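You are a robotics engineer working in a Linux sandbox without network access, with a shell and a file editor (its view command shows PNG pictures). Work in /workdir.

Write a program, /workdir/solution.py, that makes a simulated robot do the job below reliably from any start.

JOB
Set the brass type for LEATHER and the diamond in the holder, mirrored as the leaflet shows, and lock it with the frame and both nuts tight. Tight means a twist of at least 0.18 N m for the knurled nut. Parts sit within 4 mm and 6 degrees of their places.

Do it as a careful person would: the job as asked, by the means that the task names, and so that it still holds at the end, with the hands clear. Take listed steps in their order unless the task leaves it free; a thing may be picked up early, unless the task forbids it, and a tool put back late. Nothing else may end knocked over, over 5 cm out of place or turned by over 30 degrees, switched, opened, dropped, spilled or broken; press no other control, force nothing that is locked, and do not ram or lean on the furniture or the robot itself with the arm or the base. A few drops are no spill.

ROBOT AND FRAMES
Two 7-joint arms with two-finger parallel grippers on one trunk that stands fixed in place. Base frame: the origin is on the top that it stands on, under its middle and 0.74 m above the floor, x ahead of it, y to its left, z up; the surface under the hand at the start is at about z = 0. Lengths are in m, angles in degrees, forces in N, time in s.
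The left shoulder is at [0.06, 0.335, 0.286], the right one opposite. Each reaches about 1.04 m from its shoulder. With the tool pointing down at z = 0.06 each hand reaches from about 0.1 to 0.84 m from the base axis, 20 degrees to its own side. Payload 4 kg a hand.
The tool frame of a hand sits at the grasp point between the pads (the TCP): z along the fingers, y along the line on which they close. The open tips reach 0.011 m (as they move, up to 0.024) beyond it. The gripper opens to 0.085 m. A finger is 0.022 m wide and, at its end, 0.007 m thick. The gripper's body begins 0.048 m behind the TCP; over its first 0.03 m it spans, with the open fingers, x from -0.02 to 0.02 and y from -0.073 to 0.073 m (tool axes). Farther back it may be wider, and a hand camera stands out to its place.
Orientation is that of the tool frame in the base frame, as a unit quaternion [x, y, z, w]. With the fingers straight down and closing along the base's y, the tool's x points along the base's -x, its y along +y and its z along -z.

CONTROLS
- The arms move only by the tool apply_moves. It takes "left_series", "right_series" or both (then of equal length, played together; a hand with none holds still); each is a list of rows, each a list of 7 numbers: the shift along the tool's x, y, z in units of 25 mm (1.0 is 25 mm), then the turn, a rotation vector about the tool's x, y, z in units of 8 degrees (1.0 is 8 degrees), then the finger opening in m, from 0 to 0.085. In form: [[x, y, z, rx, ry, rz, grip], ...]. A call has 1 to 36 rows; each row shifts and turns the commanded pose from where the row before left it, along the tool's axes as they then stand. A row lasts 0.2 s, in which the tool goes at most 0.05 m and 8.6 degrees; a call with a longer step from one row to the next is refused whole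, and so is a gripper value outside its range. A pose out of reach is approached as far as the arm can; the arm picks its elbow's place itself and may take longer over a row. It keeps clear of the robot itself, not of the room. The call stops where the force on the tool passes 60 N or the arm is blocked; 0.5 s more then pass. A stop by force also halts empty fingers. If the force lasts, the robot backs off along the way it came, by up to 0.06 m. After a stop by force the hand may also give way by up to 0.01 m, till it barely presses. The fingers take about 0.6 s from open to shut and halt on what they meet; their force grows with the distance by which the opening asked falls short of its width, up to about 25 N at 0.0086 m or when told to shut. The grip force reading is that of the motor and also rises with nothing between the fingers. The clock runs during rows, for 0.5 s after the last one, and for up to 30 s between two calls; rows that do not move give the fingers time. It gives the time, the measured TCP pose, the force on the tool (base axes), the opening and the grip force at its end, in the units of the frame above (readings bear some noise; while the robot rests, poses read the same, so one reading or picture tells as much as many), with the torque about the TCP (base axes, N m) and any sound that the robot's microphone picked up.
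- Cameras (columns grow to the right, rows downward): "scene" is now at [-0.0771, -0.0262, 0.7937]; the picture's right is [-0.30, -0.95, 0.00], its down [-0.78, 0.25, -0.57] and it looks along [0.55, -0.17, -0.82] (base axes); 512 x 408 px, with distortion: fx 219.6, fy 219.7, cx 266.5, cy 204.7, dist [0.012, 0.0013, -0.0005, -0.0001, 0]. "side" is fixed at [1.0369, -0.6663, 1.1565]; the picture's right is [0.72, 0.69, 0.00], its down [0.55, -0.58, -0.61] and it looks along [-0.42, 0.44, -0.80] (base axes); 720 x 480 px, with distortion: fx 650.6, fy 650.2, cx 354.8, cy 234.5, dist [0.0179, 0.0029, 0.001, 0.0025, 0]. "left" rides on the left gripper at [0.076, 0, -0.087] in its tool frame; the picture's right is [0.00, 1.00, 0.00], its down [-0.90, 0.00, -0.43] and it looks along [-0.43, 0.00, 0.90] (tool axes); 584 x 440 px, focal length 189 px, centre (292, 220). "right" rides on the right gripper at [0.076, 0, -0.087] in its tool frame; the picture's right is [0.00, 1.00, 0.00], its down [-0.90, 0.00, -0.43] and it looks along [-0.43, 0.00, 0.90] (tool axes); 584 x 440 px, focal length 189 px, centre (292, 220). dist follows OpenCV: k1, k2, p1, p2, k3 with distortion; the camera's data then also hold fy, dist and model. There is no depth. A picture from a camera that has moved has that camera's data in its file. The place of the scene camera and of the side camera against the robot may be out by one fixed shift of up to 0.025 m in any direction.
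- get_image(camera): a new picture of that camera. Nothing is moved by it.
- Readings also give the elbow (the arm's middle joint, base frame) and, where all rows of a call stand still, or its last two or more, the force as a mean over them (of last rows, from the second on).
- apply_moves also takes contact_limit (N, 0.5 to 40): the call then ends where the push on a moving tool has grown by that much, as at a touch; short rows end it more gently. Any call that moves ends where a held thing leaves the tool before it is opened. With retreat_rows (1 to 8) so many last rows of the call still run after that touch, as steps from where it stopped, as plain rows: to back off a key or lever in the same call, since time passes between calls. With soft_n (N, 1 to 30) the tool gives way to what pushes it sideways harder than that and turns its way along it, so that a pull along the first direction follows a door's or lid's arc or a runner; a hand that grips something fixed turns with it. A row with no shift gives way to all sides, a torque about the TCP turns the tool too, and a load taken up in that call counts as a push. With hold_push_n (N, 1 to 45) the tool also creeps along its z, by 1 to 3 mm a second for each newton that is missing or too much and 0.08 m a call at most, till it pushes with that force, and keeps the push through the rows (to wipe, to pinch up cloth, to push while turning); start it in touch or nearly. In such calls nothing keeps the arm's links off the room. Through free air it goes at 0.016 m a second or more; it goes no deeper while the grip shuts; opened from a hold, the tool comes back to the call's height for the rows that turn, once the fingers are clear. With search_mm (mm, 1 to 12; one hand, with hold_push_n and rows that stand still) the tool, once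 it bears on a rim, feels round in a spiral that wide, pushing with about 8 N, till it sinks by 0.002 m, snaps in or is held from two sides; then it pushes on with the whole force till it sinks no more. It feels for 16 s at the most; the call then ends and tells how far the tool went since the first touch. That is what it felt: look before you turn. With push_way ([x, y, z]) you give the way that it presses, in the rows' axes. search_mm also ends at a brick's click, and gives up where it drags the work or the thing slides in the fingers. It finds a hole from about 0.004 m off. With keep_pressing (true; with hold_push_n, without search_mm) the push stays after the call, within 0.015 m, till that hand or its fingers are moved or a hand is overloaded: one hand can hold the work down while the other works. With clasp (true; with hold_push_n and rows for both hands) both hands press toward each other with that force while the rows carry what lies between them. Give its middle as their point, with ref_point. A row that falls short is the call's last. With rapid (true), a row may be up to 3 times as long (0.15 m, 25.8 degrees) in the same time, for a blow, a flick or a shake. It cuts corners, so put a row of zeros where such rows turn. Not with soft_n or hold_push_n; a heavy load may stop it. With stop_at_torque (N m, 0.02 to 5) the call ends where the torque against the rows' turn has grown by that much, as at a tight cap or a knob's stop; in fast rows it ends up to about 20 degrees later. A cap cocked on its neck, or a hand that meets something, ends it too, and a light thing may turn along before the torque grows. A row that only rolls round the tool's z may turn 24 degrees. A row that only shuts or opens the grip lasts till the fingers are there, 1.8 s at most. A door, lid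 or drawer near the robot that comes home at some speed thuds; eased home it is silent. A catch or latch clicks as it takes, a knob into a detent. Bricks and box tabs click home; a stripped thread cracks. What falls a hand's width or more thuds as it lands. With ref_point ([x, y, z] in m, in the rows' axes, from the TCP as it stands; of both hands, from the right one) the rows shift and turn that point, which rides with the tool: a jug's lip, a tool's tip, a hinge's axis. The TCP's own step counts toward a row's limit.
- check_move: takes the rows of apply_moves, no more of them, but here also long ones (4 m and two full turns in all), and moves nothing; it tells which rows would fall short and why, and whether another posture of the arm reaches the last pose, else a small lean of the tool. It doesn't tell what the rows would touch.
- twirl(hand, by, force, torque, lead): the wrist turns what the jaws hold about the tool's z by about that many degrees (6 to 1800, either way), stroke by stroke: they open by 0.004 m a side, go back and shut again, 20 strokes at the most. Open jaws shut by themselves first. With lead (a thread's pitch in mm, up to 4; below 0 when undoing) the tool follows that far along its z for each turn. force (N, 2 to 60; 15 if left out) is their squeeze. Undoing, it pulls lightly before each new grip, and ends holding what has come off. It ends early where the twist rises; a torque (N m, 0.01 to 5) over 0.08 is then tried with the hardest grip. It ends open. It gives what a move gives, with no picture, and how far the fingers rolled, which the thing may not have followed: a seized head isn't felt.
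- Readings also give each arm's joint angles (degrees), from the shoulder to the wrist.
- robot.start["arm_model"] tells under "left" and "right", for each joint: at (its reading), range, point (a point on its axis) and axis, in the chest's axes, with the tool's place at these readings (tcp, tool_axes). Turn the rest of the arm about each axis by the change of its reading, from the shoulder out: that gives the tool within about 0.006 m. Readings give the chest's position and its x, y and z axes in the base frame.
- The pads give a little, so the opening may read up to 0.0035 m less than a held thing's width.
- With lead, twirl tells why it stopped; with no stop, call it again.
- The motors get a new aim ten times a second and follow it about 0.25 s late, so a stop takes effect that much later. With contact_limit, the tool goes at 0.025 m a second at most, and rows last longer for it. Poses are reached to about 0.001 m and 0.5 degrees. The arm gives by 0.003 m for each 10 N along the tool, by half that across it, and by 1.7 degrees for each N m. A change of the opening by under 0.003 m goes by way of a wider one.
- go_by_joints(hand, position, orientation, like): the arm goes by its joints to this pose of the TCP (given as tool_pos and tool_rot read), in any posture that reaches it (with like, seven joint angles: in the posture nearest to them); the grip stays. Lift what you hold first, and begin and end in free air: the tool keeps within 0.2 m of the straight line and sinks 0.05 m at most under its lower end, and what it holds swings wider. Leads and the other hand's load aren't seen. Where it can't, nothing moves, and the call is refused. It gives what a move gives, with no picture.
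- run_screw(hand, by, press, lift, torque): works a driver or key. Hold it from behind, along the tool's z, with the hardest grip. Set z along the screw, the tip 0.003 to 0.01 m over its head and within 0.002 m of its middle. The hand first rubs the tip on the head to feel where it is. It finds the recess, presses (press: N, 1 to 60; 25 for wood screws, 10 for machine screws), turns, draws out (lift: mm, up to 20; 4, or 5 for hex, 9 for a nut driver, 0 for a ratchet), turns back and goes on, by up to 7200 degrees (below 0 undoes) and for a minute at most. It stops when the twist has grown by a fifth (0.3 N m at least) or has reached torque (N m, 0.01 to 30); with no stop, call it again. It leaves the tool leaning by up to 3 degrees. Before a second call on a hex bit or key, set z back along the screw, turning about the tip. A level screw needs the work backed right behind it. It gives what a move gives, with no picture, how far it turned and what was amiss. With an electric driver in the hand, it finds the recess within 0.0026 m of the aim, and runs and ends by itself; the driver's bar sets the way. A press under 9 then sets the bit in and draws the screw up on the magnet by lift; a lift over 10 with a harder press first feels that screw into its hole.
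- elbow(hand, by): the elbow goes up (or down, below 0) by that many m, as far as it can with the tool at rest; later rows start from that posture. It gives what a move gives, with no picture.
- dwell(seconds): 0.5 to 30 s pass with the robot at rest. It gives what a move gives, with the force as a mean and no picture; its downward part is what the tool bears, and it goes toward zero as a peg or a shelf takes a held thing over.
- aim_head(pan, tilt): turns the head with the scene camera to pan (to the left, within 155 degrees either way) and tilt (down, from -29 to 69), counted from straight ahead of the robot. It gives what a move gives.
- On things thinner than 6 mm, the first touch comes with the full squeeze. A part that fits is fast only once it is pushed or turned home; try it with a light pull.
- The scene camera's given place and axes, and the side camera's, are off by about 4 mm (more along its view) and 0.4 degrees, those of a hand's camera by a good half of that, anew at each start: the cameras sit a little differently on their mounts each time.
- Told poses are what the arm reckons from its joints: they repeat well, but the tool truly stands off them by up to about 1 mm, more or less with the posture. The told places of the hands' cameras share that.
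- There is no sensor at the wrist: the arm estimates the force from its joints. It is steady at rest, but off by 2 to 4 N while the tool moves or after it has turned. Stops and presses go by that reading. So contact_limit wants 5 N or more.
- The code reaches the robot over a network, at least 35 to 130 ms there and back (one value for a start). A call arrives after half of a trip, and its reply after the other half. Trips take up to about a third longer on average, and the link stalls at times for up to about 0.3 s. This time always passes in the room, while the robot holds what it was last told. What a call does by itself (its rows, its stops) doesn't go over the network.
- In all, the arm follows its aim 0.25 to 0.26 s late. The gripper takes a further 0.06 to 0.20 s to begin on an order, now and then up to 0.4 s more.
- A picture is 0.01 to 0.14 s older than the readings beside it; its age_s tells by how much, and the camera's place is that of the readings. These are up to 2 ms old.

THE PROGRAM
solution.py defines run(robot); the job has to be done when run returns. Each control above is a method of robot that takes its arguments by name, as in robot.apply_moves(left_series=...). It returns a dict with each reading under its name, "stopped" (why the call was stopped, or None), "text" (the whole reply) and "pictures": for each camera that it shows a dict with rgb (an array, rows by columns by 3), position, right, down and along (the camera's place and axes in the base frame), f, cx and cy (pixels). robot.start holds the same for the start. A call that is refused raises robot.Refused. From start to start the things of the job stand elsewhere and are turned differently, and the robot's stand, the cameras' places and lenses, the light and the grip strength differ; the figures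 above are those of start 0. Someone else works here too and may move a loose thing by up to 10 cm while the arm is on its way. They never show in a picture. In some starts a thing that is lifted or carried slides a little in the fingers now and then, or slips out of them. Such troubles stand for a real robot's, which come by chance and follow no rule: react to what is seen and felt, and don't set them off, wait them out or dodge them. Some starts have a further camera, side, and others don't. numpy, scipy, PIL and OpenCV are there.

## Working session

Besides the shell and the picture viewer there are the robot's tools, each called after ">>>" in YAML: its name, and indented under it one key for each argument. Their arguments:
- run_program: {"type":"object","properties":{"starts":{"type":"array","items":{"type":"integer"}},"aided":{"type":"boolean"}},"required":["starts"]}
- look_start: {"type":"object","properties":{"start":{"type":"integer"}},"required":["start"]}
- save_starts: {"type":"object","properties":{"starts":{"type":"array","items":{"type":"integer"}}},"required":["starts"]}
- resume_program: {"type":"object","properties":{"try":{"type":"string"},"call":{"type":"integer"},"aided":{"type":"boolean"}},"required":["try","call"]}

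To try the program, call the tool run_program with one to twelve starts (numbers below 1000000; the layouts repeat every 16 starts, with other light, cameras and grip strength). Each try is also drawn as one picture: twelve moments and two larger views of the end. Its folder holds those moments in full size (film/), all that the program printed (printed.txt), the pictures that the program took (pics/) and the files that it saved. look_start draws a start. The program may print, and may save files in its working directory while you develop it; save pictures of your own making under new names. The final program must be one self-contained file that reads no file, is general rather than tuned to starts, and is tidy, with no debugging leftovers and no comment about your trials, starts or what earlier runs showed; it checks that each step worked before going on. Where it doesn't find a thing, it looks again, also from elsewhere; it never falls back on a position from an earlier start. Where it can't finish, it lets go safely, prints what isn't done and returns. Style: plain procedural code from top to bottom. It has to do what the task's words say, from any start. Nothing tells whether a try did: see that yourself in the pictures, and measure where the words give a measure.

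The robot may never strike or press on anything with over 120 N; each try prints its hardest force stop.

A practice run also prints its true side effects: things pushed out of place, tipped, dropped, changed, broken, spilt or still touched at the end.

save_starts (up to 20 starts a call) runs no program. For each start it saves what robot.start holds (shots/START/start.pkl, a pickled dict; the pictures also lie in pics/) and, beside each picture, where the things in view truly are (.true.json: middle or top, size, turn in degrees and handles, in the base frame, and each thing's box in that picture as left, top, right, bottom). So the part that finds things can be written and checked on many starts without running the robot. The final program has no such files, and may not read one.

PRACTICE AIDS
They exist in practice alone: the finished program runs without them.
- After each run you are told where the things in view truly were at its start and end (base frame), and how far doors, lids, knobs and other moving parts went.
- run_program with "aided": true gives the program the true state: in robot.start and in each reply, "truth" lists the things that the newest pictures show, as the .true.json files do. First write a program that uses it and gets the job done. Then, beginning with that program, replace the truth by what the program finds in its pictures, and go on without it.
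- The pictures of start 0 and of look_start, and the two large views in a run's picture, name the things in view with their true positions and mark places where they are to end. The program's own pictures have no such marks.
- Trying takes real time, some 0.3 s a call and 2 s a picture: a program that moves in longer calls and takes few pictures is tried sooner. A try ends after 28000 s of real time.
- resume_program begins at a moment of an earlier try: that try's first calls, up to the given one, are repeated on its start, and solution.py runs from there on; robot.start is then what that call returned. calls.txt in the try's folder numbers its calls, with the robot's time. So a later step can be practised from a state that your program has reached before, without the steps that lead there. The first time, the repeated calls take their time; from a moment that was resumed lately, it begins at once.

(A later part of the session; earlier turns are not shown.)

>>> run_program:
  starts: [56,57,58,59,60,61,62,63]
  aided: true

```text
start 56: the program ran to its end; ended at 1620 s after 974 calls; force stops 0; side effects: none; picture: runs/022_start56/film.png
truly, at the start (base frame, m): letter l type middle [0.028, -0.182, 0.012], turned 43.0 degrees; letter e type middle [0.257, 0.114, 0.012], turned -46.0 degrees; letter a type middle [0.137, -0.244, 0.012], turned 175.0 degrees; letter t type middle [0.391, -0.104, 0.012], turned 96.0 degrees; letter h type middle [0.096, -0.17, 0.012], turned -75.0 degrees; letter e type middle [0.328, -0.071, 0.012], turned -1.0 degrees; letter r type middle [0.141, 0.121, 0.012], turned -118.0 degrees; diamond type middle [0.202, -0.219, 0.012], turned -76.0 degrees; locking frame middle [0.574, -0.467, 0.024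], turned 67.0 degrees; knurled nut middle [0.678, -0.262, 0.012], turned 145.0 degrees; knurled nut middle [0.718, -0.446, 0.021], turned 31.0 degrees; leaflet middle [0.534, 0.032, 0.133], turned -58.0 degrees; frame rest middle [0.611, -0.483, 0.011], turned -23.0 degrees; type board middle [0.204, -0.008, 0.005], turned -45.0 degrees
truly, at the end (base frame, m): letter l type middle [0.439, -0.286, 0.036], turned -45.0 degrees; letter e type middle [0.428, -0.275, 0.036], turned -45.0 degrees; letter a type middle [0.415, -0.262, 0.036], turned -45.0 degrees; letter t type middle [0.401, -0.249, 0.036], turned -44.0 degrees; letter h type middle [0.389, -0.236, 0.036], turned -44.0 degrees; letter e type middle [0.377, -0.223, 0.036], turned -45.0 degrees; letter r type middle [0.363, -0.21, 0.036], turned -44.0 degrees; diamond type middle [0.351, -0.199, 0.036], turned -44.0 degrees; locking frame middle [0.395, -0.242, 0.035], turned -45.0 degrees; knurled nut middle [0.678, -0.262, 0.012], turned 145.0 degrees; knurled nut middle [0.718, -0.446, 0.021], turned 31.0 degrees
Not done: setting the frame, setting the nut, setting the nut

start 57: the program ran to its end; ended at 1151 s after 696 calls; force stops 0; side effects: none; picture: runs/022_start57/film.png
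truly, at the start (base frame, m): letter l type middle [0.328, -0.073, 0.008], turned 45.0 degrees; letter e type middle [0.435, 0.052, 0.012], turned -101.0 degrees; letter a type middle [0.193, 0.125, 0.012], turned 55.0 degrees; letter t type middle [0.363, 0.087, 0.012], turned -35.0 degrees; letter h type middle [0.098, -0.132, 0.021], turned 133.0 degrees; letter e type middle [0.381, -0.128, 0.012], turned -125.0 degrees; letter r type middle [0.479, -0.158, 0.012], turned 89.0 degrees; diamond type middle [0.476, 0.104, 0.012], turned 84.0 degrees; locking frame middle [0.805, -0.057, 0.024], turned 80.0 degrees; knurled nut middle [0.696, -0.053, 0.012], turned 95.0 degrees; knurled nut middle [0.886, -0.243, 0.012], turned -39.0 degrees; leaflet middle [0.479, 0.255, 0.133], turned 2.0 degrees
truly, at the end (base frame, m): letter l type middle [0.562, -0.042, 0.036], turned 0.0 degrees; letter e type middle [0.474, -0.042, 0.036], turned -1.0 degrees; letter a type middle [0.529, -0.042, 0.036], turned 0.0 degrees; letter t type middle [0.51, -0.043, 0.036], turned 0.0 degrees; letter h type middle [0.492, -0.042, 0.036], turned 0.0 degrees; letter e type middle [0.547, -0.042, 0.036], turned 0.0 degrees; letter r type middle [0.455, -0.042, 0.036], turned 0.0 degrees; diamond type middle [0.438, -0.042, 0.036], turned 0.0 degrees; locking frame middle [0.499, 0.013, 0.009], turned 0.0 degrees; knurled nut middle [0.696, -0.053, 0.012], turned 95.0 degrees; knurled nut middle [0.886, -0.243, 0.012], turned -39.0 degrees
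Not done: setting the frame, setting the nut, setting the nut

start 58: the program ran to its end; ended at 1132 s after 714 calls; force stops 0; side effects: none; picture: runs/022_start58/film.png
truly, at the start (base frame, m): letter l type middle [0.449, 0.161, 0.012], turned -102.0 degrees; letter e type middle [0.745, 0.453, 0.021], turned -67.0 degrees; letter a type middle [0.51, 0.498, 0.012], turned 3.0 degrees; letter t type middle [0.595, 0.238, 0.012], turned 106.0 degrees; letter h type middle [0.533, 0.206, 0.012], turned -87.0 degrees; letter e type middle [0.47, 0.631, 0.012], turned -52.0 degrees; letter r type middle [0.382, 0.431, 0.012], turned 23.0 degrees; diamond type middle [0.305, 0.319, 0.012], turned 43.0 degrees; locking frame middle [0.263, 0.036, 0.024], turned -39.0 degrees; knurled nut middle [0.083, -0.076, 0.012], turned -169.0 degrees; knurled nut middle [0.111, 0.127, 0.012], turned 19.0 degrees; frame rest middle [0.238, 0.005, 0.011], turned -129.0 degrees; leaflet middle [0.686, 0.11, 0.133], turned -141.0 degrees; letter n type middle [0.63, 0.49, 0.021], turned -133.0 degrees
truly, at the end (base frame, m): letter l type middle [0.351, 0.198, 0.036], turned -135.0 degrees; letter e type middle [0.362, 0.209, 0.036], turned -135.0 degrees; letter a type middle [0.375, 0.221, 0.036], turned -135.0 degrees; letter t type middle [0.388, 0.235, 0.036], turned -135.0 degrees; letter h type middle [0.401, 0.248, 0.036], turned -135.0 degrees; letter e type middle [0.413, 0.261, 0.036], turned -134.0 degrees; letter r type middle [0.426, 0.274, 0.036], turned -134.0 degrees; diamond type middle [0.439, 0.287, 0.036], turned 45.0 degrees; locking frame middle [0.394, 0.242, 0.044], turned 46.0 degrees; knurled nut middle [0.083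, -0.076, 0.012], turned -169.0 degrees; knurled nut middle [0.111, 0.127, 0.012], turned 19.0 degrees
Not done: setting the frame, setting the nut, setting the nut

start 59: the program ran to its end; ended at 2033 s after 1064 calls; force stops 0; side effects: none; picture: runs/022_start59/film.png
truly, at the start (base frame, m): letter l type middle [0.583, 0.035, 0.012], turned 88.0 degrees; letter e type middle [0.598, 0.137, 0.012], turned -148.0 degrees; letter a type middle [0.101, 0.11, 0.01], turned -74.0 degrees; letter t type middle [0.356, -0.112, 0.012], turned -81.0 degrees; letter h type middle [0.08, -0.237, 0.012], turned -146.0 degrees; letter e type middle [0.488, 0.132, 0.012], turned 155.0 degrees; letter r type middle [0.266, 0.208, 0.012], turned 24.0 degrees; diamond type middle [0.275, -0.124, 0.006], turned -68.0 degrees; locking frame middle [0.807, -0.006, 0.024], turned 74.0 degrees; knurled nut middle [0.665, 0.136, 0.012], turned -103.0 degrees; knurled nut middle [0.908, -0.061, 0.021], turned -146.0 degrees; leaflet middle [0.57, 0.316, 0.133], turned 3.0 degrees
truly, at the end (base frame, m): letter l type middle [0.562, -0.042, 0.036], turned 0.0 degrees; letter e type middle [0.547, -0.042, 0.036], turned 0.0 degrees; letter a type middle [0.529, -0.042, 0.036], turned 0.0 degrees; letter t type middle [0.51, -0.042, 0.036], turned 0.0 degrees; letter h type middle [0.492, -0.042, 0.036], turned 180.0 degrees; letter e type middle [0.474, -0.042, 0.036], turned 0.0 degrees; letter r type middle [0.455, -0.042, 0.036], turned 1.0 degrees; diamond type middle [0.438, -0.042, 0.036], turned -179.0 degrees; locking frame middle [0.5, -0.041, 0.035], turned 0.0 degrees; knurled nut middle [0.605, -0.042, 0.048], turned -163.0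 degrees; knurled nut middle [0.395, -0.042, 0.048], turned 115.0 degrees
Done: the type is set and locked.

start 60: the program ran to its end; ended at 1241 s after 835 calls; force stops 0; side effects: none; picture: runs/022_start60/film.png
truly, at the start (base frame, m): letter l type middle [0.208, 0.036, 0.021], turned -49.0 degrees; letter e type middle [0.464, -0.126, 0.012], turned -57.0 degrees; letter a type middle [0.486, 0.071, 0.012], turned 35.0 degrees; letter t type middle [0.435, 0.091, 0.012], turned 107.0 degrees; letter h type middle [0.387, 0.079, 0.012], turned -11.0 degrees; letter e type middle [0.194, 0.237, 0.012], turned 179.0 degrees; letter r type middle [0.402, -0.153, 0.012], turned 60.0 degrees; diamond type middle [0.085, -0.232, 0.012], turned -83.0 degrees; locking frame middle [0.796, -0.039, 0.024], turned 64.0 degrees; knurled nut middle [0.629, 0.073, 0.012], turned 111.0 degrees; knurled nut middle [0.939, -0.028, 0.021], turned -129.0 degrees; leaflet middle [0.584, 0.267, 0.133], turned 2.0 degrees; letter n type middle [0.162, -0.092, 0.021], turned -1.0 degrees; type board middle [0.187, -0.03, 0.005], turned 1.0 degrees; letter f type middle [0.109, -0.031, 0.021], turned 6.0 degrees
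truly, at the end (base frame, m): letter l type middle [0.562, -0.042, 0.036], turned 0.0 degrees; letter e type middle [0.475, -0.042, 0.036], turned 0.0 degrees; letter a type middle [0.529, -0.042, 0.036], turned 0.0 degrees; letter t type middle [0.51, -0.042, 0.036], turned 0.0 degrees; letter h type middle [0.492, -0.042, 0.036], turned 0.0 degrees; letter e type middle [0.547, -0.042, 0.036], turned 0.0 degrees; letter r type middle [0.456, -0.043, 0.036], turned 0.0 degrees; diamond type middle [0.439, -0.043, 0.036], turned -180.0 degrees; locking frame middle [0.515, 0.014, 0.009], turned 0.0 degrees; knurled nut middle [0.629, 0.073, 0.012], turned 111.0 degrees; knurled nut middle [0.939, -0.028, 0.021], turned -129.0 degrees
Not done: setting the frame, setting the nut, setting the nut

start 61: the program ran to its end; ended at 1179 s after 759 calls; force stops 0; side effects: none; picture: runs/022_start61/film.png
truly, at the start (base frame, m): letter l type middle [0.349, 0.068, 0.012], turned 174.0 degrees; letter e type middle [0.102, 0.071, 0.021], turned 35.0 degrees; letter a type middle [0.226, 0.18, 0.012], turned 106.0 degrees; letter t type middle [0.39, -0.149, 0.012], turned 113.0 degrees; letter h type middle [0.296, 0.066, 0.021], turned -155.0 degrees; letter e type middle [0.414, 0.038, 0.012], turned -50.0 degrees; letter r type middle [0.166, -0.142, 0.012], turned -18.0 degrees; diamond type middle [0.252, -0.176, 0.012], turned -99.0 degrees; locking frame middle [0.758, -0.024, 0.024], turned 88.0 degrees; knurled nut middle [0.486, 0.076, 0.012], turned -6.0 degrees; knurled nut middle [0.625, -0.151, 0.012], turned -37.0 degrees; leaflet middle [0.48, 0.306, 0.133], turned 2.0 degrees; type board middle [0.2, -0.012,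 0.005], turned 0.0 degrees; letter f type middle [0.122, -0.012, 0.021], turned 5.0 degrees; letter n type middle [0.174, -0.074, 0.021], turned -2.0 degrees
truly, at the end (base frame, m): letter l type middle [0.562, -0.042, 0.036], turned 0.0 degrees; letter e type middle [0.547, -0.042, 0.036], turned 0.0 degrees; letter a type middle [0.528, -0.042, 0.036], turned -1.0 degrees; letter t type middle [0.509, -0.042, 0.036], turned 0.0 degrees; letter h type middle [0.491, -0.041, 0.036], turned 180.0 degrees; letter e type middle [0.474, -0.042, 0.036], turned 0.0 degrees; letter r type middle [0.455, -0.042, 0.036], turned 0.0 degrees; diamond type middle [0.438, -0.042, 0.036], turned -180.0 degrees; locking frame middle [0.5, -0.041, 0.035], turned 0.0 degrees; knurled nut middle [0.486, 0.076, 0.012], turned -6.0 degrees; knurled nut middle [0.625, -0.151, 0.012], turned -37.0 degrees
Not done: setting the frame, setting the nut, setting the nut

start 62: the program ran to its end; ended at 1059 s after 673 calls; force stops 0; side effects: none; picture: runs/022_start62/film.png
truly, at the start (base frame, m): letter l type middle [0.21, 0.151, 0.012], turned -32.0 degrees; letter e type middle [0.21, -0.225, 0.012], turned 90.0 degrees; letter a type middle [0.386, 0.101, 0.012], turned -14.0 degrees; letter t type middle [0.367, 0.037, 0.012], turned -1.0 degrees; letter h type middle [0.301, -0.012, 0.021], turned 118.0 degrees; letter e type middle [0.158, 0.017, 0.021], turned -62.0 degrees; letter r type middle [0.508, 0.086, 0.012], turned -63.0 degrees; diamond type middle [0.463, 0.075, 0.012], turned 85.0 degrees; locking frame middle [0.773, 0.039, 0.024], turned 78.0 degrees; knurled nut middle [0.624, -0.182, 0.012], turned -126.0 degrees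; knurled nut middle [0.56, -0.132, 0.012], turned 141.0 degrees; leaflet middle [0.437, 0.291, 0.133], turned 2.0 degrees; letter n type middle [0.174, -0.074, 0.021], turned -2.0 degrees; type board middle [0.2, -0.012, 0.005], turned 0.0 degrees; letter f type middle [0.122, -0.012, 0.021], turned 5.0 degrees
truly, at the end (base frame, m): letter l type middle [0.562, -0.042, 0.036], turned 0.0 degrees; letter e type middle [0.547, -0.043, 0.036], turned 0.0 degrees; letter a type middle [0.529, -0.042, 0.036], turned 0.0 degrees; letter t type middle [0.51, -0.042, 0.036], turned 0.0 degrees; letter h type middle [0.492, -0.042, 0.036], turned 180.0 degrees; letter e type middle [0.475, -0.042, 0.036], turned 0.0 degrees; letter r type middle [0.456, -0.042, 0.036], turned 0.0 degrees; diamond type middle [0.439, -0.043, 0.036], turned 0.0 degrees; locking frame middle [0.528, 0.012, 0.01], turned 0.0 degrees; knurled nut middle [0.624, -0.182, 0.012], turned -126.0 degrees; knurled nut middle [0.56, -0.132, 0.012], turned 141.0 degrees
Not done: setting the frame, setting the nut, setting the nut

start 63: the program ran to its end; ended at 1252 s after 799 calls; force stops 0; side effects: none; picture: runs/022_start63/film.png
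truly, at the start (base frame, m): letter l type middle [0.458, -0.037, 0.012], turned 162.0 degrees; letter e type middle [0.41, 0.129, 0.012], turned -113.0 degrees; letter a type middle [0.533, -0.177, 0.012], turned -52.0 degrees; letter t type middle [0.364, -0.339, 0.012], turned -162.0 degrees; letter h type middle [0.153, -0.158, 0.012], turned -65.0 degrees; letter e type middle [0.015, 0.098, 0.012], turned -21.0 degrees; letter r type middle [0.323, 0.063, 0.012], turned 70.0 degrees; diamond type middle [0.359, -0.078, 0.012], turned -143.0 degrees; locking frame middle [0.609, -0.377, 0.024], turned 51.0 degrees; knurled nut middle [0.751, -0.548, 0.012], turned 157.0 degrees; knurled nut middle [0.533, -0.389, 0.021], turned -155.0 degrees; leaflet middle [0.623, -0.011, 0.133], turned -42.0 degrees; frame rest middle [0.641, -0.402, 0.011], turned -39.0 degrees; type board middle [0.204, -0.008, 0.005], turned -45.0 degrees
truly, at the end (base frame, m): letter l type middle [0.439, -0.286, 0.036], turned -45.0 degrees; letter e type middle [0.428, -0.275, 0.036], turned -45.0 degrees; letter a type middle [0.415, -0.262, 0.036], turned -45.0 degrees; letter t type middle [0.402, -0.249, 0.036], turned -45.0 degrees; letter h type middle [0.389, -0.236, 0.036], turned -45.0 degrees; letter e type middle [0.377, -0.224, 0.036], turned -45.0 degrees; letter r type middle [0.363, -0.211, 0.036], turned -45.0 degrees; diamond type middle [0.352, -0.199, 0.036], turned 135.0 degrees; locking frame middle [0.396, -0.242, 0.035], turned 135.0 degrees; knurled nut middle [0.751, -0.548, 0.012], turned 157.0 degrees; knurled nut middle [0.533, -0.389, 0.021], turned -155.0 degrees
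Not done: setting the frame, setting the nut, setting the nut
```

```bash
cd /workdir; ls; wc -l src/*; cat build.sh
```

```text
__pycache__
build.sh
compact.py
dev
ft.sh
pics
py
runs
shots
show_truth.py
solution.py
src
start0
sub.py
   80 src/10_head.py
  106 src/20_model.py
   34 src/25_hand.py
  123 src/30_pictures.py
  174 src/40_arms.py
   85 src/45_moves.py
   84 src/50_edges.py
  186 src/55_brass.py
   30 src/60_room.py
  182 src/65_looking.py
  194 src/70_grasps.py
  196 src/80_handling.py
  142 src/90_main.py
 1616 total
#!/bin/bash
# usage: build.sh [dev files...]   (no args: the final program)
cd /workdir
cat src/*.py "$@" > solution.py
python3 -m py_compile solution.py && wc -l solution.py
```

```bash
cd /workdir; cat src/10_head.py src/20_model.py src/25_hand.py src/30_pictures.py
```

```text
"""Set a mirrored line of brass type in its holder and lock it with the frame and two nuts.

Lengths are in metres and angles in degrees. A pose is a pair (position, rotation matrix).
"""
import itertools
from types import SimpleNamespace

import cv2
import numpy as np
from scipy.optimize import least_squares
from scipy.spatial.transform import Rotation

cv2.setNumThreads(1)

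X, Y, Z = np.eye(3)
HANDS = ("left", "right")
OTHER = {"left": "right", "right": "left"}
ON_THE_LEVEL, ANY_WAY = (0, 1, 5), (0, 1, 2, 3, 4, 5)


# ---------------------------------------------------------------- geometry

def turn(axis, degrees):
    """Rotation matrices about one axis, for one angle or for an array of angles."""
    angle = np.radians(np.asarray(degrees, float))[..., None, None]
    cross = np.cross(np.eye(3), axis)
    return np.eye(3) + np.sin(angle) * cross + (1 - np.cos(angle)) * (cross @ cross)


def unit(vector):
    return vector / (np.linalg.norm(vector, axis=-1, keepdims=True) + 1e-12)


def place(pose, points):
    """Points given in the frame of a pose, in the frame that the pose is given in."""
    return np.asarray(points, float) @ pose[1].T + pose[0]


def local(pose, points):
    return (np.asarray(points, float) - pose[0]) @ pose[1]


def compose(outer, inner):
    return place(outer, inner[0]), outer[1] @ inner[1]


def inverse(pose):
    return -pose[0] @ pose[1], pose[1].T


def shifted(pose, shift):
    return pose[0] + shift, pose[1]


def changed(pose, freedoms, values):
    """A pose shifted (mm) and turned (degrees) in those of its own six freedoms that are named."""
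    change = np.zeros(6)
    change[list(freedoms)] = values
    return compose(pose, (change[:3] / 1000, Rotation.from_rotvec(change[3:], degrees=True).as_matrix()))


def flat_pose(x, y, z, yaw):
    return np.array([x, y, z], float), turn(Z, yaw)


def angle_between(first, second):
    return np.degrees(Rotation.from_matrix(first.T @ second).magnitude())


def corners(xs, ys, zs):
    return np.array(list(itertools.product(xs, ys, zs)), float)


def tool_down(yaw, lean=0):
    """The tool pointing down, its camera toward yaw; a lean above 0 lifts the camera's side."""
    return turn(Z, yaw) @ turn(Y, -lean) @ turn(X, 180)


def yaw_of(axes):
    return np.degrees(np.arctan2(axes[1, 0], axes[0, 0]))


# ---------------------------------------------------------------- the things of the job

# The frame of a loose part is at its middle; a type's letter faces +z and stands toward +y.
LINE = "LEATHERD"
TYPE_WIDTHS = {"L": 0.015, "E": 0.016, "A": 0.020, "T": 0.017, "H": 0.019, "R": 0.021, "D": 0.013,
               "F": 0.014, "N": 0.022}
NAMES = {**{letter: "letter " + letter for letter in TYPE_WIDTHS}, "D": "diamond", "frame": "frame", "nut": "nut"}
FOOT_DEPTH, BODY_DEPTH = 0.025, 0.019
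SLOT_END, STUDS, BOARD_TOP = 0.0703, (-0.1055, 0.1055), 0.009
# The mirrored letters, and the diamond D, as lines through points of a square from -1 to 1.
STROKES = {"L": [[(1, 1), (1, -1), (-1, -1)]],
           "E": [[(-1, 1), (1, 1), (1, -1), (-1, -1)], [(1, 0), (-0.5, 0)]],
           "A": [[(-1, -1), (0, 1), (1, -1)], [(-0.55, -0.36), (0.55, -0.36)]],
           "T": [[(-1, 1), (1, 1)], [(0, 1), (0, -1)]],
           "H": [[(-1, -1), (-1, 1)], [(1, -1), (1, 1)], [(-1, 0), (1, 0)]],
           "R": [[(1, -1), (1, 1), (-0.3, 1), (-0.9, 0.62), (-0.88, 0.25), (-0.3, 0), (1, 0)],
                 [(0, 0), (-0.97, -1)]],
           "D": [[(0, 0.8), (0.95, 0), (0, -0.8), (-0.95, 0), (0, 0.8)]],
           "F": [[(-1, 1), (1, 1), (1, -1)], [(1, 0), (-0.5, 0)]],
           "N": [[(1, -1), (1, 1), (-1, -1), (-1, 1)]]}
# Paints say: belongs to the part, belongs to its face, is bright there. A nut's face is the hole with its rim.
BRASS, PLATE, LETTER = (255, 0, 0), (255, 255, 0), (255, 255, 255)


def type_shapes(letter):
    """A type as convex shapes in drawing order: (corners, paint, side along z from which it shows)."""
    half = TYPE_WIDTHS[letter] / 2
    shapes = [(corners((-half, half), (-FOOT_DEPTH / 2, FOOT_DEPTH / 2), (-0.012, -0.0052)), BRASS, 0),
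              (corners((-half, half), (-BODY_DEPTH / 2, BODY_DEPTH / 2), (-0.012, 0.0108)), BRASS, 0),
              (corners((0.0008 - half, half - 0.0008), (-0.0087, 0.0087), [0.011]), PLATE, 1)]
    for stroke in STROKES[letter]:
        for start, end in itertools.pairwise(np.array(stroke) * [half - 0.003, 0.0065]):
            way = turn(Z, np.degrees(np.arctan2(*(end - start)[::-1])))
            bar = corners((-0.0011, np.linalg.norm(end - start) + 0.0011), (-0.0013, 0.0013), (0.011, 0.012))
            shapes.append((place((np.append(start, 0), way), bar), LETTER, 1))
    return shapes


def disc(radius, *heights):
    return np.vstack([turn(Z, np.arange(0, 360, 20)) @ (radius, 0, height) for height in heights])


SHAPES = {letter: type_shapes(letter) for letter in TYPE_WIDTHS}
SHAPES["nut"] = [(disc(0.013, -0.0005, 0.0115), BRASS, 0), (disc(0.0085, -0.0115, 0.0), BRASS, 0),
                 *[(disc(radius, side * 0.0115), paint, side) for side in (1, -1)
                   for radius, paint in ((0.0065, LETTER), (0.0031, PLATE))]]
OUTLINES = {kind: np.vstack([shapes[0][0], shapes[1][0]]) for kind, shapes in SHAPES.items()}
OUTLINES["frame"] = corners((-0.122, 0.122), (-0.022, 0.022), (-0.0025, 0.0025))
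# The ways in which a type lies, and those in which a nut comes to rest.
TYPE_RESTS = [turn(Y, 90), turn(Y, -90), turn(X, 100), turn(X, -100), turn(X, 180)]
NUT_RESTS = [np.eye(3), turn(X, 180), turn(X, 90), turn(X, 68)]


def line_seats():
    """Each type with its pose in the holder's frame: the line runs toward -x."""
    widths = np.array([TYPE_WIDTHS[letter] for letter in LINE])
    middles = SLOT_END - np.cumsum(widths + 0.0003) + widths / 2
    middles[[0, -1]] += -0.001, 0.0006
    return [(letter, flat_pose(x, 0, 0.036, 0)) for letter, x in zip(LINE, middles)]


# The parts in the order of setting, and the least turn after which a part is as before.
SEATS = line_seats() + [("frame", flat_pose(0, 0, 0.0345, 0))] + [("nut", flat_pose(x, 0, 0.048, 0)) for x in STUDS]
PERIODS = {**dict.fromkeys(TYPE_WIDTHS, 360), "H": 180, "N": 180, "D": 180, "frame": 180, "nut": 1}


def aligned(kind, pose, axes):
    """Of the poses that are all the same to a part, the one that is turned least from some axes."""
    return changed(pose, [5], -PERIODS[kind] * round(yaw_of(axes.T @ pose[1]) / PERIODS[kind]))


def sits_in(kind, pose, seat):
    return np.linalg.norm(pose[0] - seat[0]) < 0.0035 and angle_between(aligned(kind, pose, seat[1])[1], seat[1]) < 5


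def rim(half_length, half_width, height, wall, side=1):
    """Points on the upper edge of a block (side 1) or of a recess (side -1): place, way the wall faces, its height."""
    along = np.linspace(-half_length + 0.004, half_length - 0.004, int(half_length / 0.004))
    across = np.linspace(-half_width + 0.003, half_width - 0.003, 7)
    return np.array([(x, sign * half_width, height, 0, sign * side, 0, wall) for sign in (1, -1) for x in along]
                    + [(sign * half_length, y, height, sign * side, 0, 0, wall) for sign in (1, -1) for y in across])


HOLDER_EDGES = np.vstack([rim(0.125, 0.024, 0.031, 0.007), rim(SLOT_END, 0.0134, 0.031, 0.007, -1),
                          rim(0.135, 0.040, 0.010, 0.010)[:-14]])
FRAME_EDGES = np.vstack([rim(0.122, 0.022, 0.0025, 0.005), rim(0.0708, 0.0107, 0.0025, 0.005, -1)])

# Patterns by which the larger things are found: layers of (material, height, rectangles).
HOLDER_PATTERN = [
    ("pale", 0.031, [(-0.122, 0.122, -0.021, 0.021)]),
    ("brown", 0.010, [(-0.13, 0.13, 0.028, 0.039), (-0.13, 0.13, -0.039, -0.028)]),
    ("table", 0.0, [(-0.14, 0.14, 0.046, 0.07), (-0.14, 0.14, -0.07, -0.046)]),
    ("table", 0.0, [(0.141, 0.16, 0.018, 0.04), (0.141, 0.16, -0.04, -0.018),
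                    (-0.16, -0.141, 0.018, 0.04), (-0.16, -0.141, -0.04, -0.018)])]
LEAFLET_PATTERN = [
    ("table", 0.0, [(-0.21, 0.21, -0.03, -0.004)]),
    ("pale", 0.010, [(-0.205, 0.205, 0.001, 0.010)]),
    ("dark", 0.040, [(0.085, 0.18, 0.015, 0.026), (-0.047, 0.047, 0.017, 0.028)]),
    ("pale", 0.075, [(-0.18, 0.19, 0.035, 0.042)])]
FRAME_PATTERN = [
    ("slate", 0.026, [(-0.12, -0.08, -0.02, 0.02), (0.08, 0.12, -0.02, 0.02)]),
    ("slate", 0.026, [(-0.08, 0.08, 0.012, 0.021), (-0.08, 0.08, -0.021, -0.012)]),
    ("warm", 0.009, [(-0.12, 0.12, 0.035, 0.05)]), ("warm", 0.009, [(-0.12, 0.12, -0.05, -0.035)]),
    ("warm", 0.009, [(0.135, 0.15, -0.02, 0.02), (-0.15, -0.135, -0.02, 0.02)])]


# ---------------------------------------------------------------- the hand

CAMERA_MOUNT = np.array([0.0758, 0.0, -0.0871]), turn(Y, -25.48) @ turn(Z, 90)
WIDE_OPEN = 0.085


def tip_reach(opening):
    """How far the fingertips stand beyond the TCP; they swing forward as they shut."""
    return 0.024 - 0.94 * (0.057 - np.sqrt(0.057 ** 2 - (opening / 2 - 0.005) ** 2))


def hand_hulls(opening):
    """Convex point clouds, in the tool frame, that cover the fingers and their links."""
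    tip, inner = tip_reach(opening), opening / 2
    pad = corners((-0.011, 0.011), (inner, inner + 0.007), [tip])
    root = corners((-0.012, 0.012), (inner, inner + 0.015), [tip - 0.037])
    knee = corners((-0.019, 0.019), (inner - 0.002, inner + 0.030), [tip - 0.047])
    body = corners((-0.02, 0.02), (0.0, 0.058 + 0.18 * opening), (-0.05, -0.075))
    half = [np.vstack([pad, root]), np.vstack([root, knee]), np.vstack([knee, body])]
    return half + [cloud * [1, -1, 1] for cloud in half]


def hand_balls(opening):
    """Balls (x, y, z, radius), in the tool frame, that stand for the hand among obstacles."""
    tip, inner = tip_reach(opening), opening / 2
    finger = [(x, inner + y * (0.007 + 0.2 * back), tip - back, 0)
              for x in (-0.011, 0, 0.011) for y in (0, 1) for back in (0, 0.009, 0.018, 0.028)]
    finger += [(x, inner + 0.014, tip - 0.047, 0.015) for x in (-0.007, 0.007)]
    finger += [(0, 0.040 + 0.18 * opening, -0.06, 0.022), (0, 0.018, -0.068, 0.024)]
    body = [(0, 0, -0.11, 0.048), (-0.04, 0, -0.1, 0.032), (0.05, 0, -0.1, 0.025), (0.084, 0, -0.1, 0.024),
            (0.055, 0, -0.15, 0.04)]
    return np.vstack([finger, np.array(finger) * [1, -1, 1, 1], body])


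# ---------------------------------------------------------------- pictures

def project(view, points):
    """Pixel places (column, row) of points; those behind the camera land far outside."""
    seen = local(view["pose"], points)
    depth = np.maximum(seen[..., 2], 1e-3)
    x, y = seen[..., 0] / depth, seen[..., 1] / depth
    bend = 1 + view["bend"] * np.minimum(x * x + y * y, 9)
    pixels = np.stack([x, y], -1) * (view["f"] * bend)[..., None] + view["centre"]
    return np.where(seen[..., 2:] > 1e-3, np.clip(pixels, -9000, 9000), -9000)


def on_plane(view, pixel, height):
    """The point at a given height that a hand camera's pixel looks at."""
    ray = view["pose"][1] @ np.append((np.asarray(pixel) - view["centre"]) / view["f"], 1)
    return view["pose"][0] + ray * (height - view["pose"][0][2]) / min(ray[2], -1e-3)


def sample(image, pixels, outside=0):
    pixels = pixels.astype(np.float32)
    return cv2.remap(image, pixels[..., 0], pixels[..., 1], cv2.INTER_LINEAR, borderValue=outside)


def hull_mask(view, clouds, grow):
    """The pixels that some of the convex point clouds cover, widened by grow pixels."""
    mask = np.zeros(view["rgb"].shape[:2], np.uint8)
    for cloud in clouds:
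        pixels = project(view, cloud)
        if pixels.min() > -9000:
            cv2.fillConvexPoly(mask, cv2.convexHull(np.round(pixels).astype(np.int32)), 1)
    return cv2.dilate(mask, np.ones((2 * grow + 1, 2 * grow + 1), np.uint8)) > 0


def log_colours(rgb):
    """Redness, blueness and brightness, as logarithms."""
    level = np.log(np.asarray(rgb, np.float32) + 8)
    return np.stack([level[..., 0] - level[..., 1], level[..., 2] - level[..., 1], level[..., 1]], -1)


def make_view(picture, camera_error=np.zeros(6)):
    """A picture with its camera's pose, corrected for the error of its mount."""
    axes = Rotation.from_matrix(np.array([picture["right"], picture["down"], picture["along"]]).T)
    told = np.array(picture["position"], float), axes.as_matrix()
    return {"rgb": picture["rgb"].astype(np.float32), "told": told, "pose": changed(told, ANY_WAY, camera_error),
            "f": picture["f"], "centre": np.array([picture["cx"], picture["cy"]]) - 0.5,
            "bend": picture.get("dist", [0])[0], "free": np.ones(picture["rgb"].shape[:2], bool)}


def table_colour(view, known=None):
    """The log colour of the pale green table top in a view, near a known one if that is given."""
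    colours = log_colours(view["rgb"][::3, ::3][view["free"][::3, ::3]])
    green = -(colours[:, 0] + colours[:, 1]) / 2
    if known is None:
        likely = (green > 0.065) & (green < 0.2) & (np.abs(colours[:, 0]) < 0.13) & (colours[:, 2] > 4.5)
    else:
        likely = (np.abs(colours - known) < [0.04, 0.05, 0.7]).all(1)
    if likely.sum() < 500:
        return known if known is not None else log_colours([172, 170, 138])
    return np.median(colours[likely], 0)


def ramp(value, zero, one):
    return np.clip((value - zero) / (one - zero), 0, 1).astype(np.float32)


def materials(view):
    """For each material, how much each pixel looks like it (0 to 1)."""
    if "materials" in view:
        return view["materials"]
    red, blue, bright = np.moveaxis(log_colours(cv2.GaussianBlur(view["rgb"], (0, 0), 0.7)) - view["table"], -1, 0)
    plain = ramp(np.abs(red), 0.10, 0.05) * ramp(bright, -0.9, -0.6)
    view["materials"] = {
        "table": plain * ramp(np.abs(blue), 0.08, 0.04),
        "pale": plain * ramp(blue, 0.04, 0.08),
        "dark": ramp(bright, -0.3, -0.75),
        "warm": ramp(bright, -0.9, -0.6) * ramp(blue - red, 0.08, 0.02),
        "brown": ramp(bright, -0.3, -0.7) * ramp(red, 0.04, 0.12) * ramp(blue, -0.1, 0.0),
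        "slate": ramp(bright, -0.15, -0.5) * ramp(blue - red, 0.0, 0.12),
        "wood": ramp(red, 0.08, 0.15) * ramp(blue, -0.03, -0.1) * ramp(blue, -0.5, -0.38),
        "brass": ramp(1 - np.exp(blue) - 0.8 * np.clip(red, 0, 0.21), 0.06, 0.32) * ramp(red, -0.12, -0.02)}
    return view["materials"]


def top_view(views, material, height, cells):
    """The mean look of a material over a level grid, and how many views show each cell."""
    total, count = 0, 0
    for view in views:
        pixels = project(view, cells + height * Z)
        shown = sample(view["free"].astype(np.float32), pixels)
        total, count = total + shown * sample(materials(view)[material], pixels), count + shown
    return total / np.maximum(count, 1e-3), count


def level_grid(centre, half, step):
    ticks = np.arange(-round(half / step), round(half / step) + 1) * step
    return np.stack(np.meshgrid(centre[0] + ticks, centre[1] + ticks, [0.0]), -1)[:, :, 0]


def match_pattern(views, pattern, centre, half, step, yaws):
    """The best (score, x, y, yaw) for a pattern of level patches of materials near a centre.

    Each layer of the pattern is (material, height, rectangles); a rectangle is (x0, x1, y0, y1).
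    """
    reach = max(np.abs(rectangles).max() for _, _, rectangles in pattern) * 1.15
    cells, window = level_grid(centre, half + reach, step), level_grid((0, 0), reach, step)
    rim = len(window) // 2
    layers = []
    for material, height, rectangles in pattern:
        look, count = top_view(views, material, height, cells)
        layers.append((np.where(count > 0.5, look, 0.3).astype(np.float32), rectangles))
    best = (-1.0, 0.0, 0.0, 0.0)
    for yaw in yaws:
        x, y, _ = np.moveaxis(window @ turn(Z, yaw), -1, 0)
        score = 1
        for look, rectangles in layers:
            kernel = sum(ramp(np.minimum(np.minimum(x - x0, x1 - x), np.minimum(y - y0, y1 - y)), -step / 2, step / 2)
                         for x0, x1, y0, y1 in rectangles)
            score = score * (cv2.matchTemplate(look, kernel / kernel.sum(), cv2.TM_CCORR) + 0.05)
        row, column = np.unravel_index(score.argmax(), score.shape)
        best = max(best, (float(score.max()) ** (1 / len(layers)), *cells[row + rim, column + rim, :2], yaw))
    return best
```

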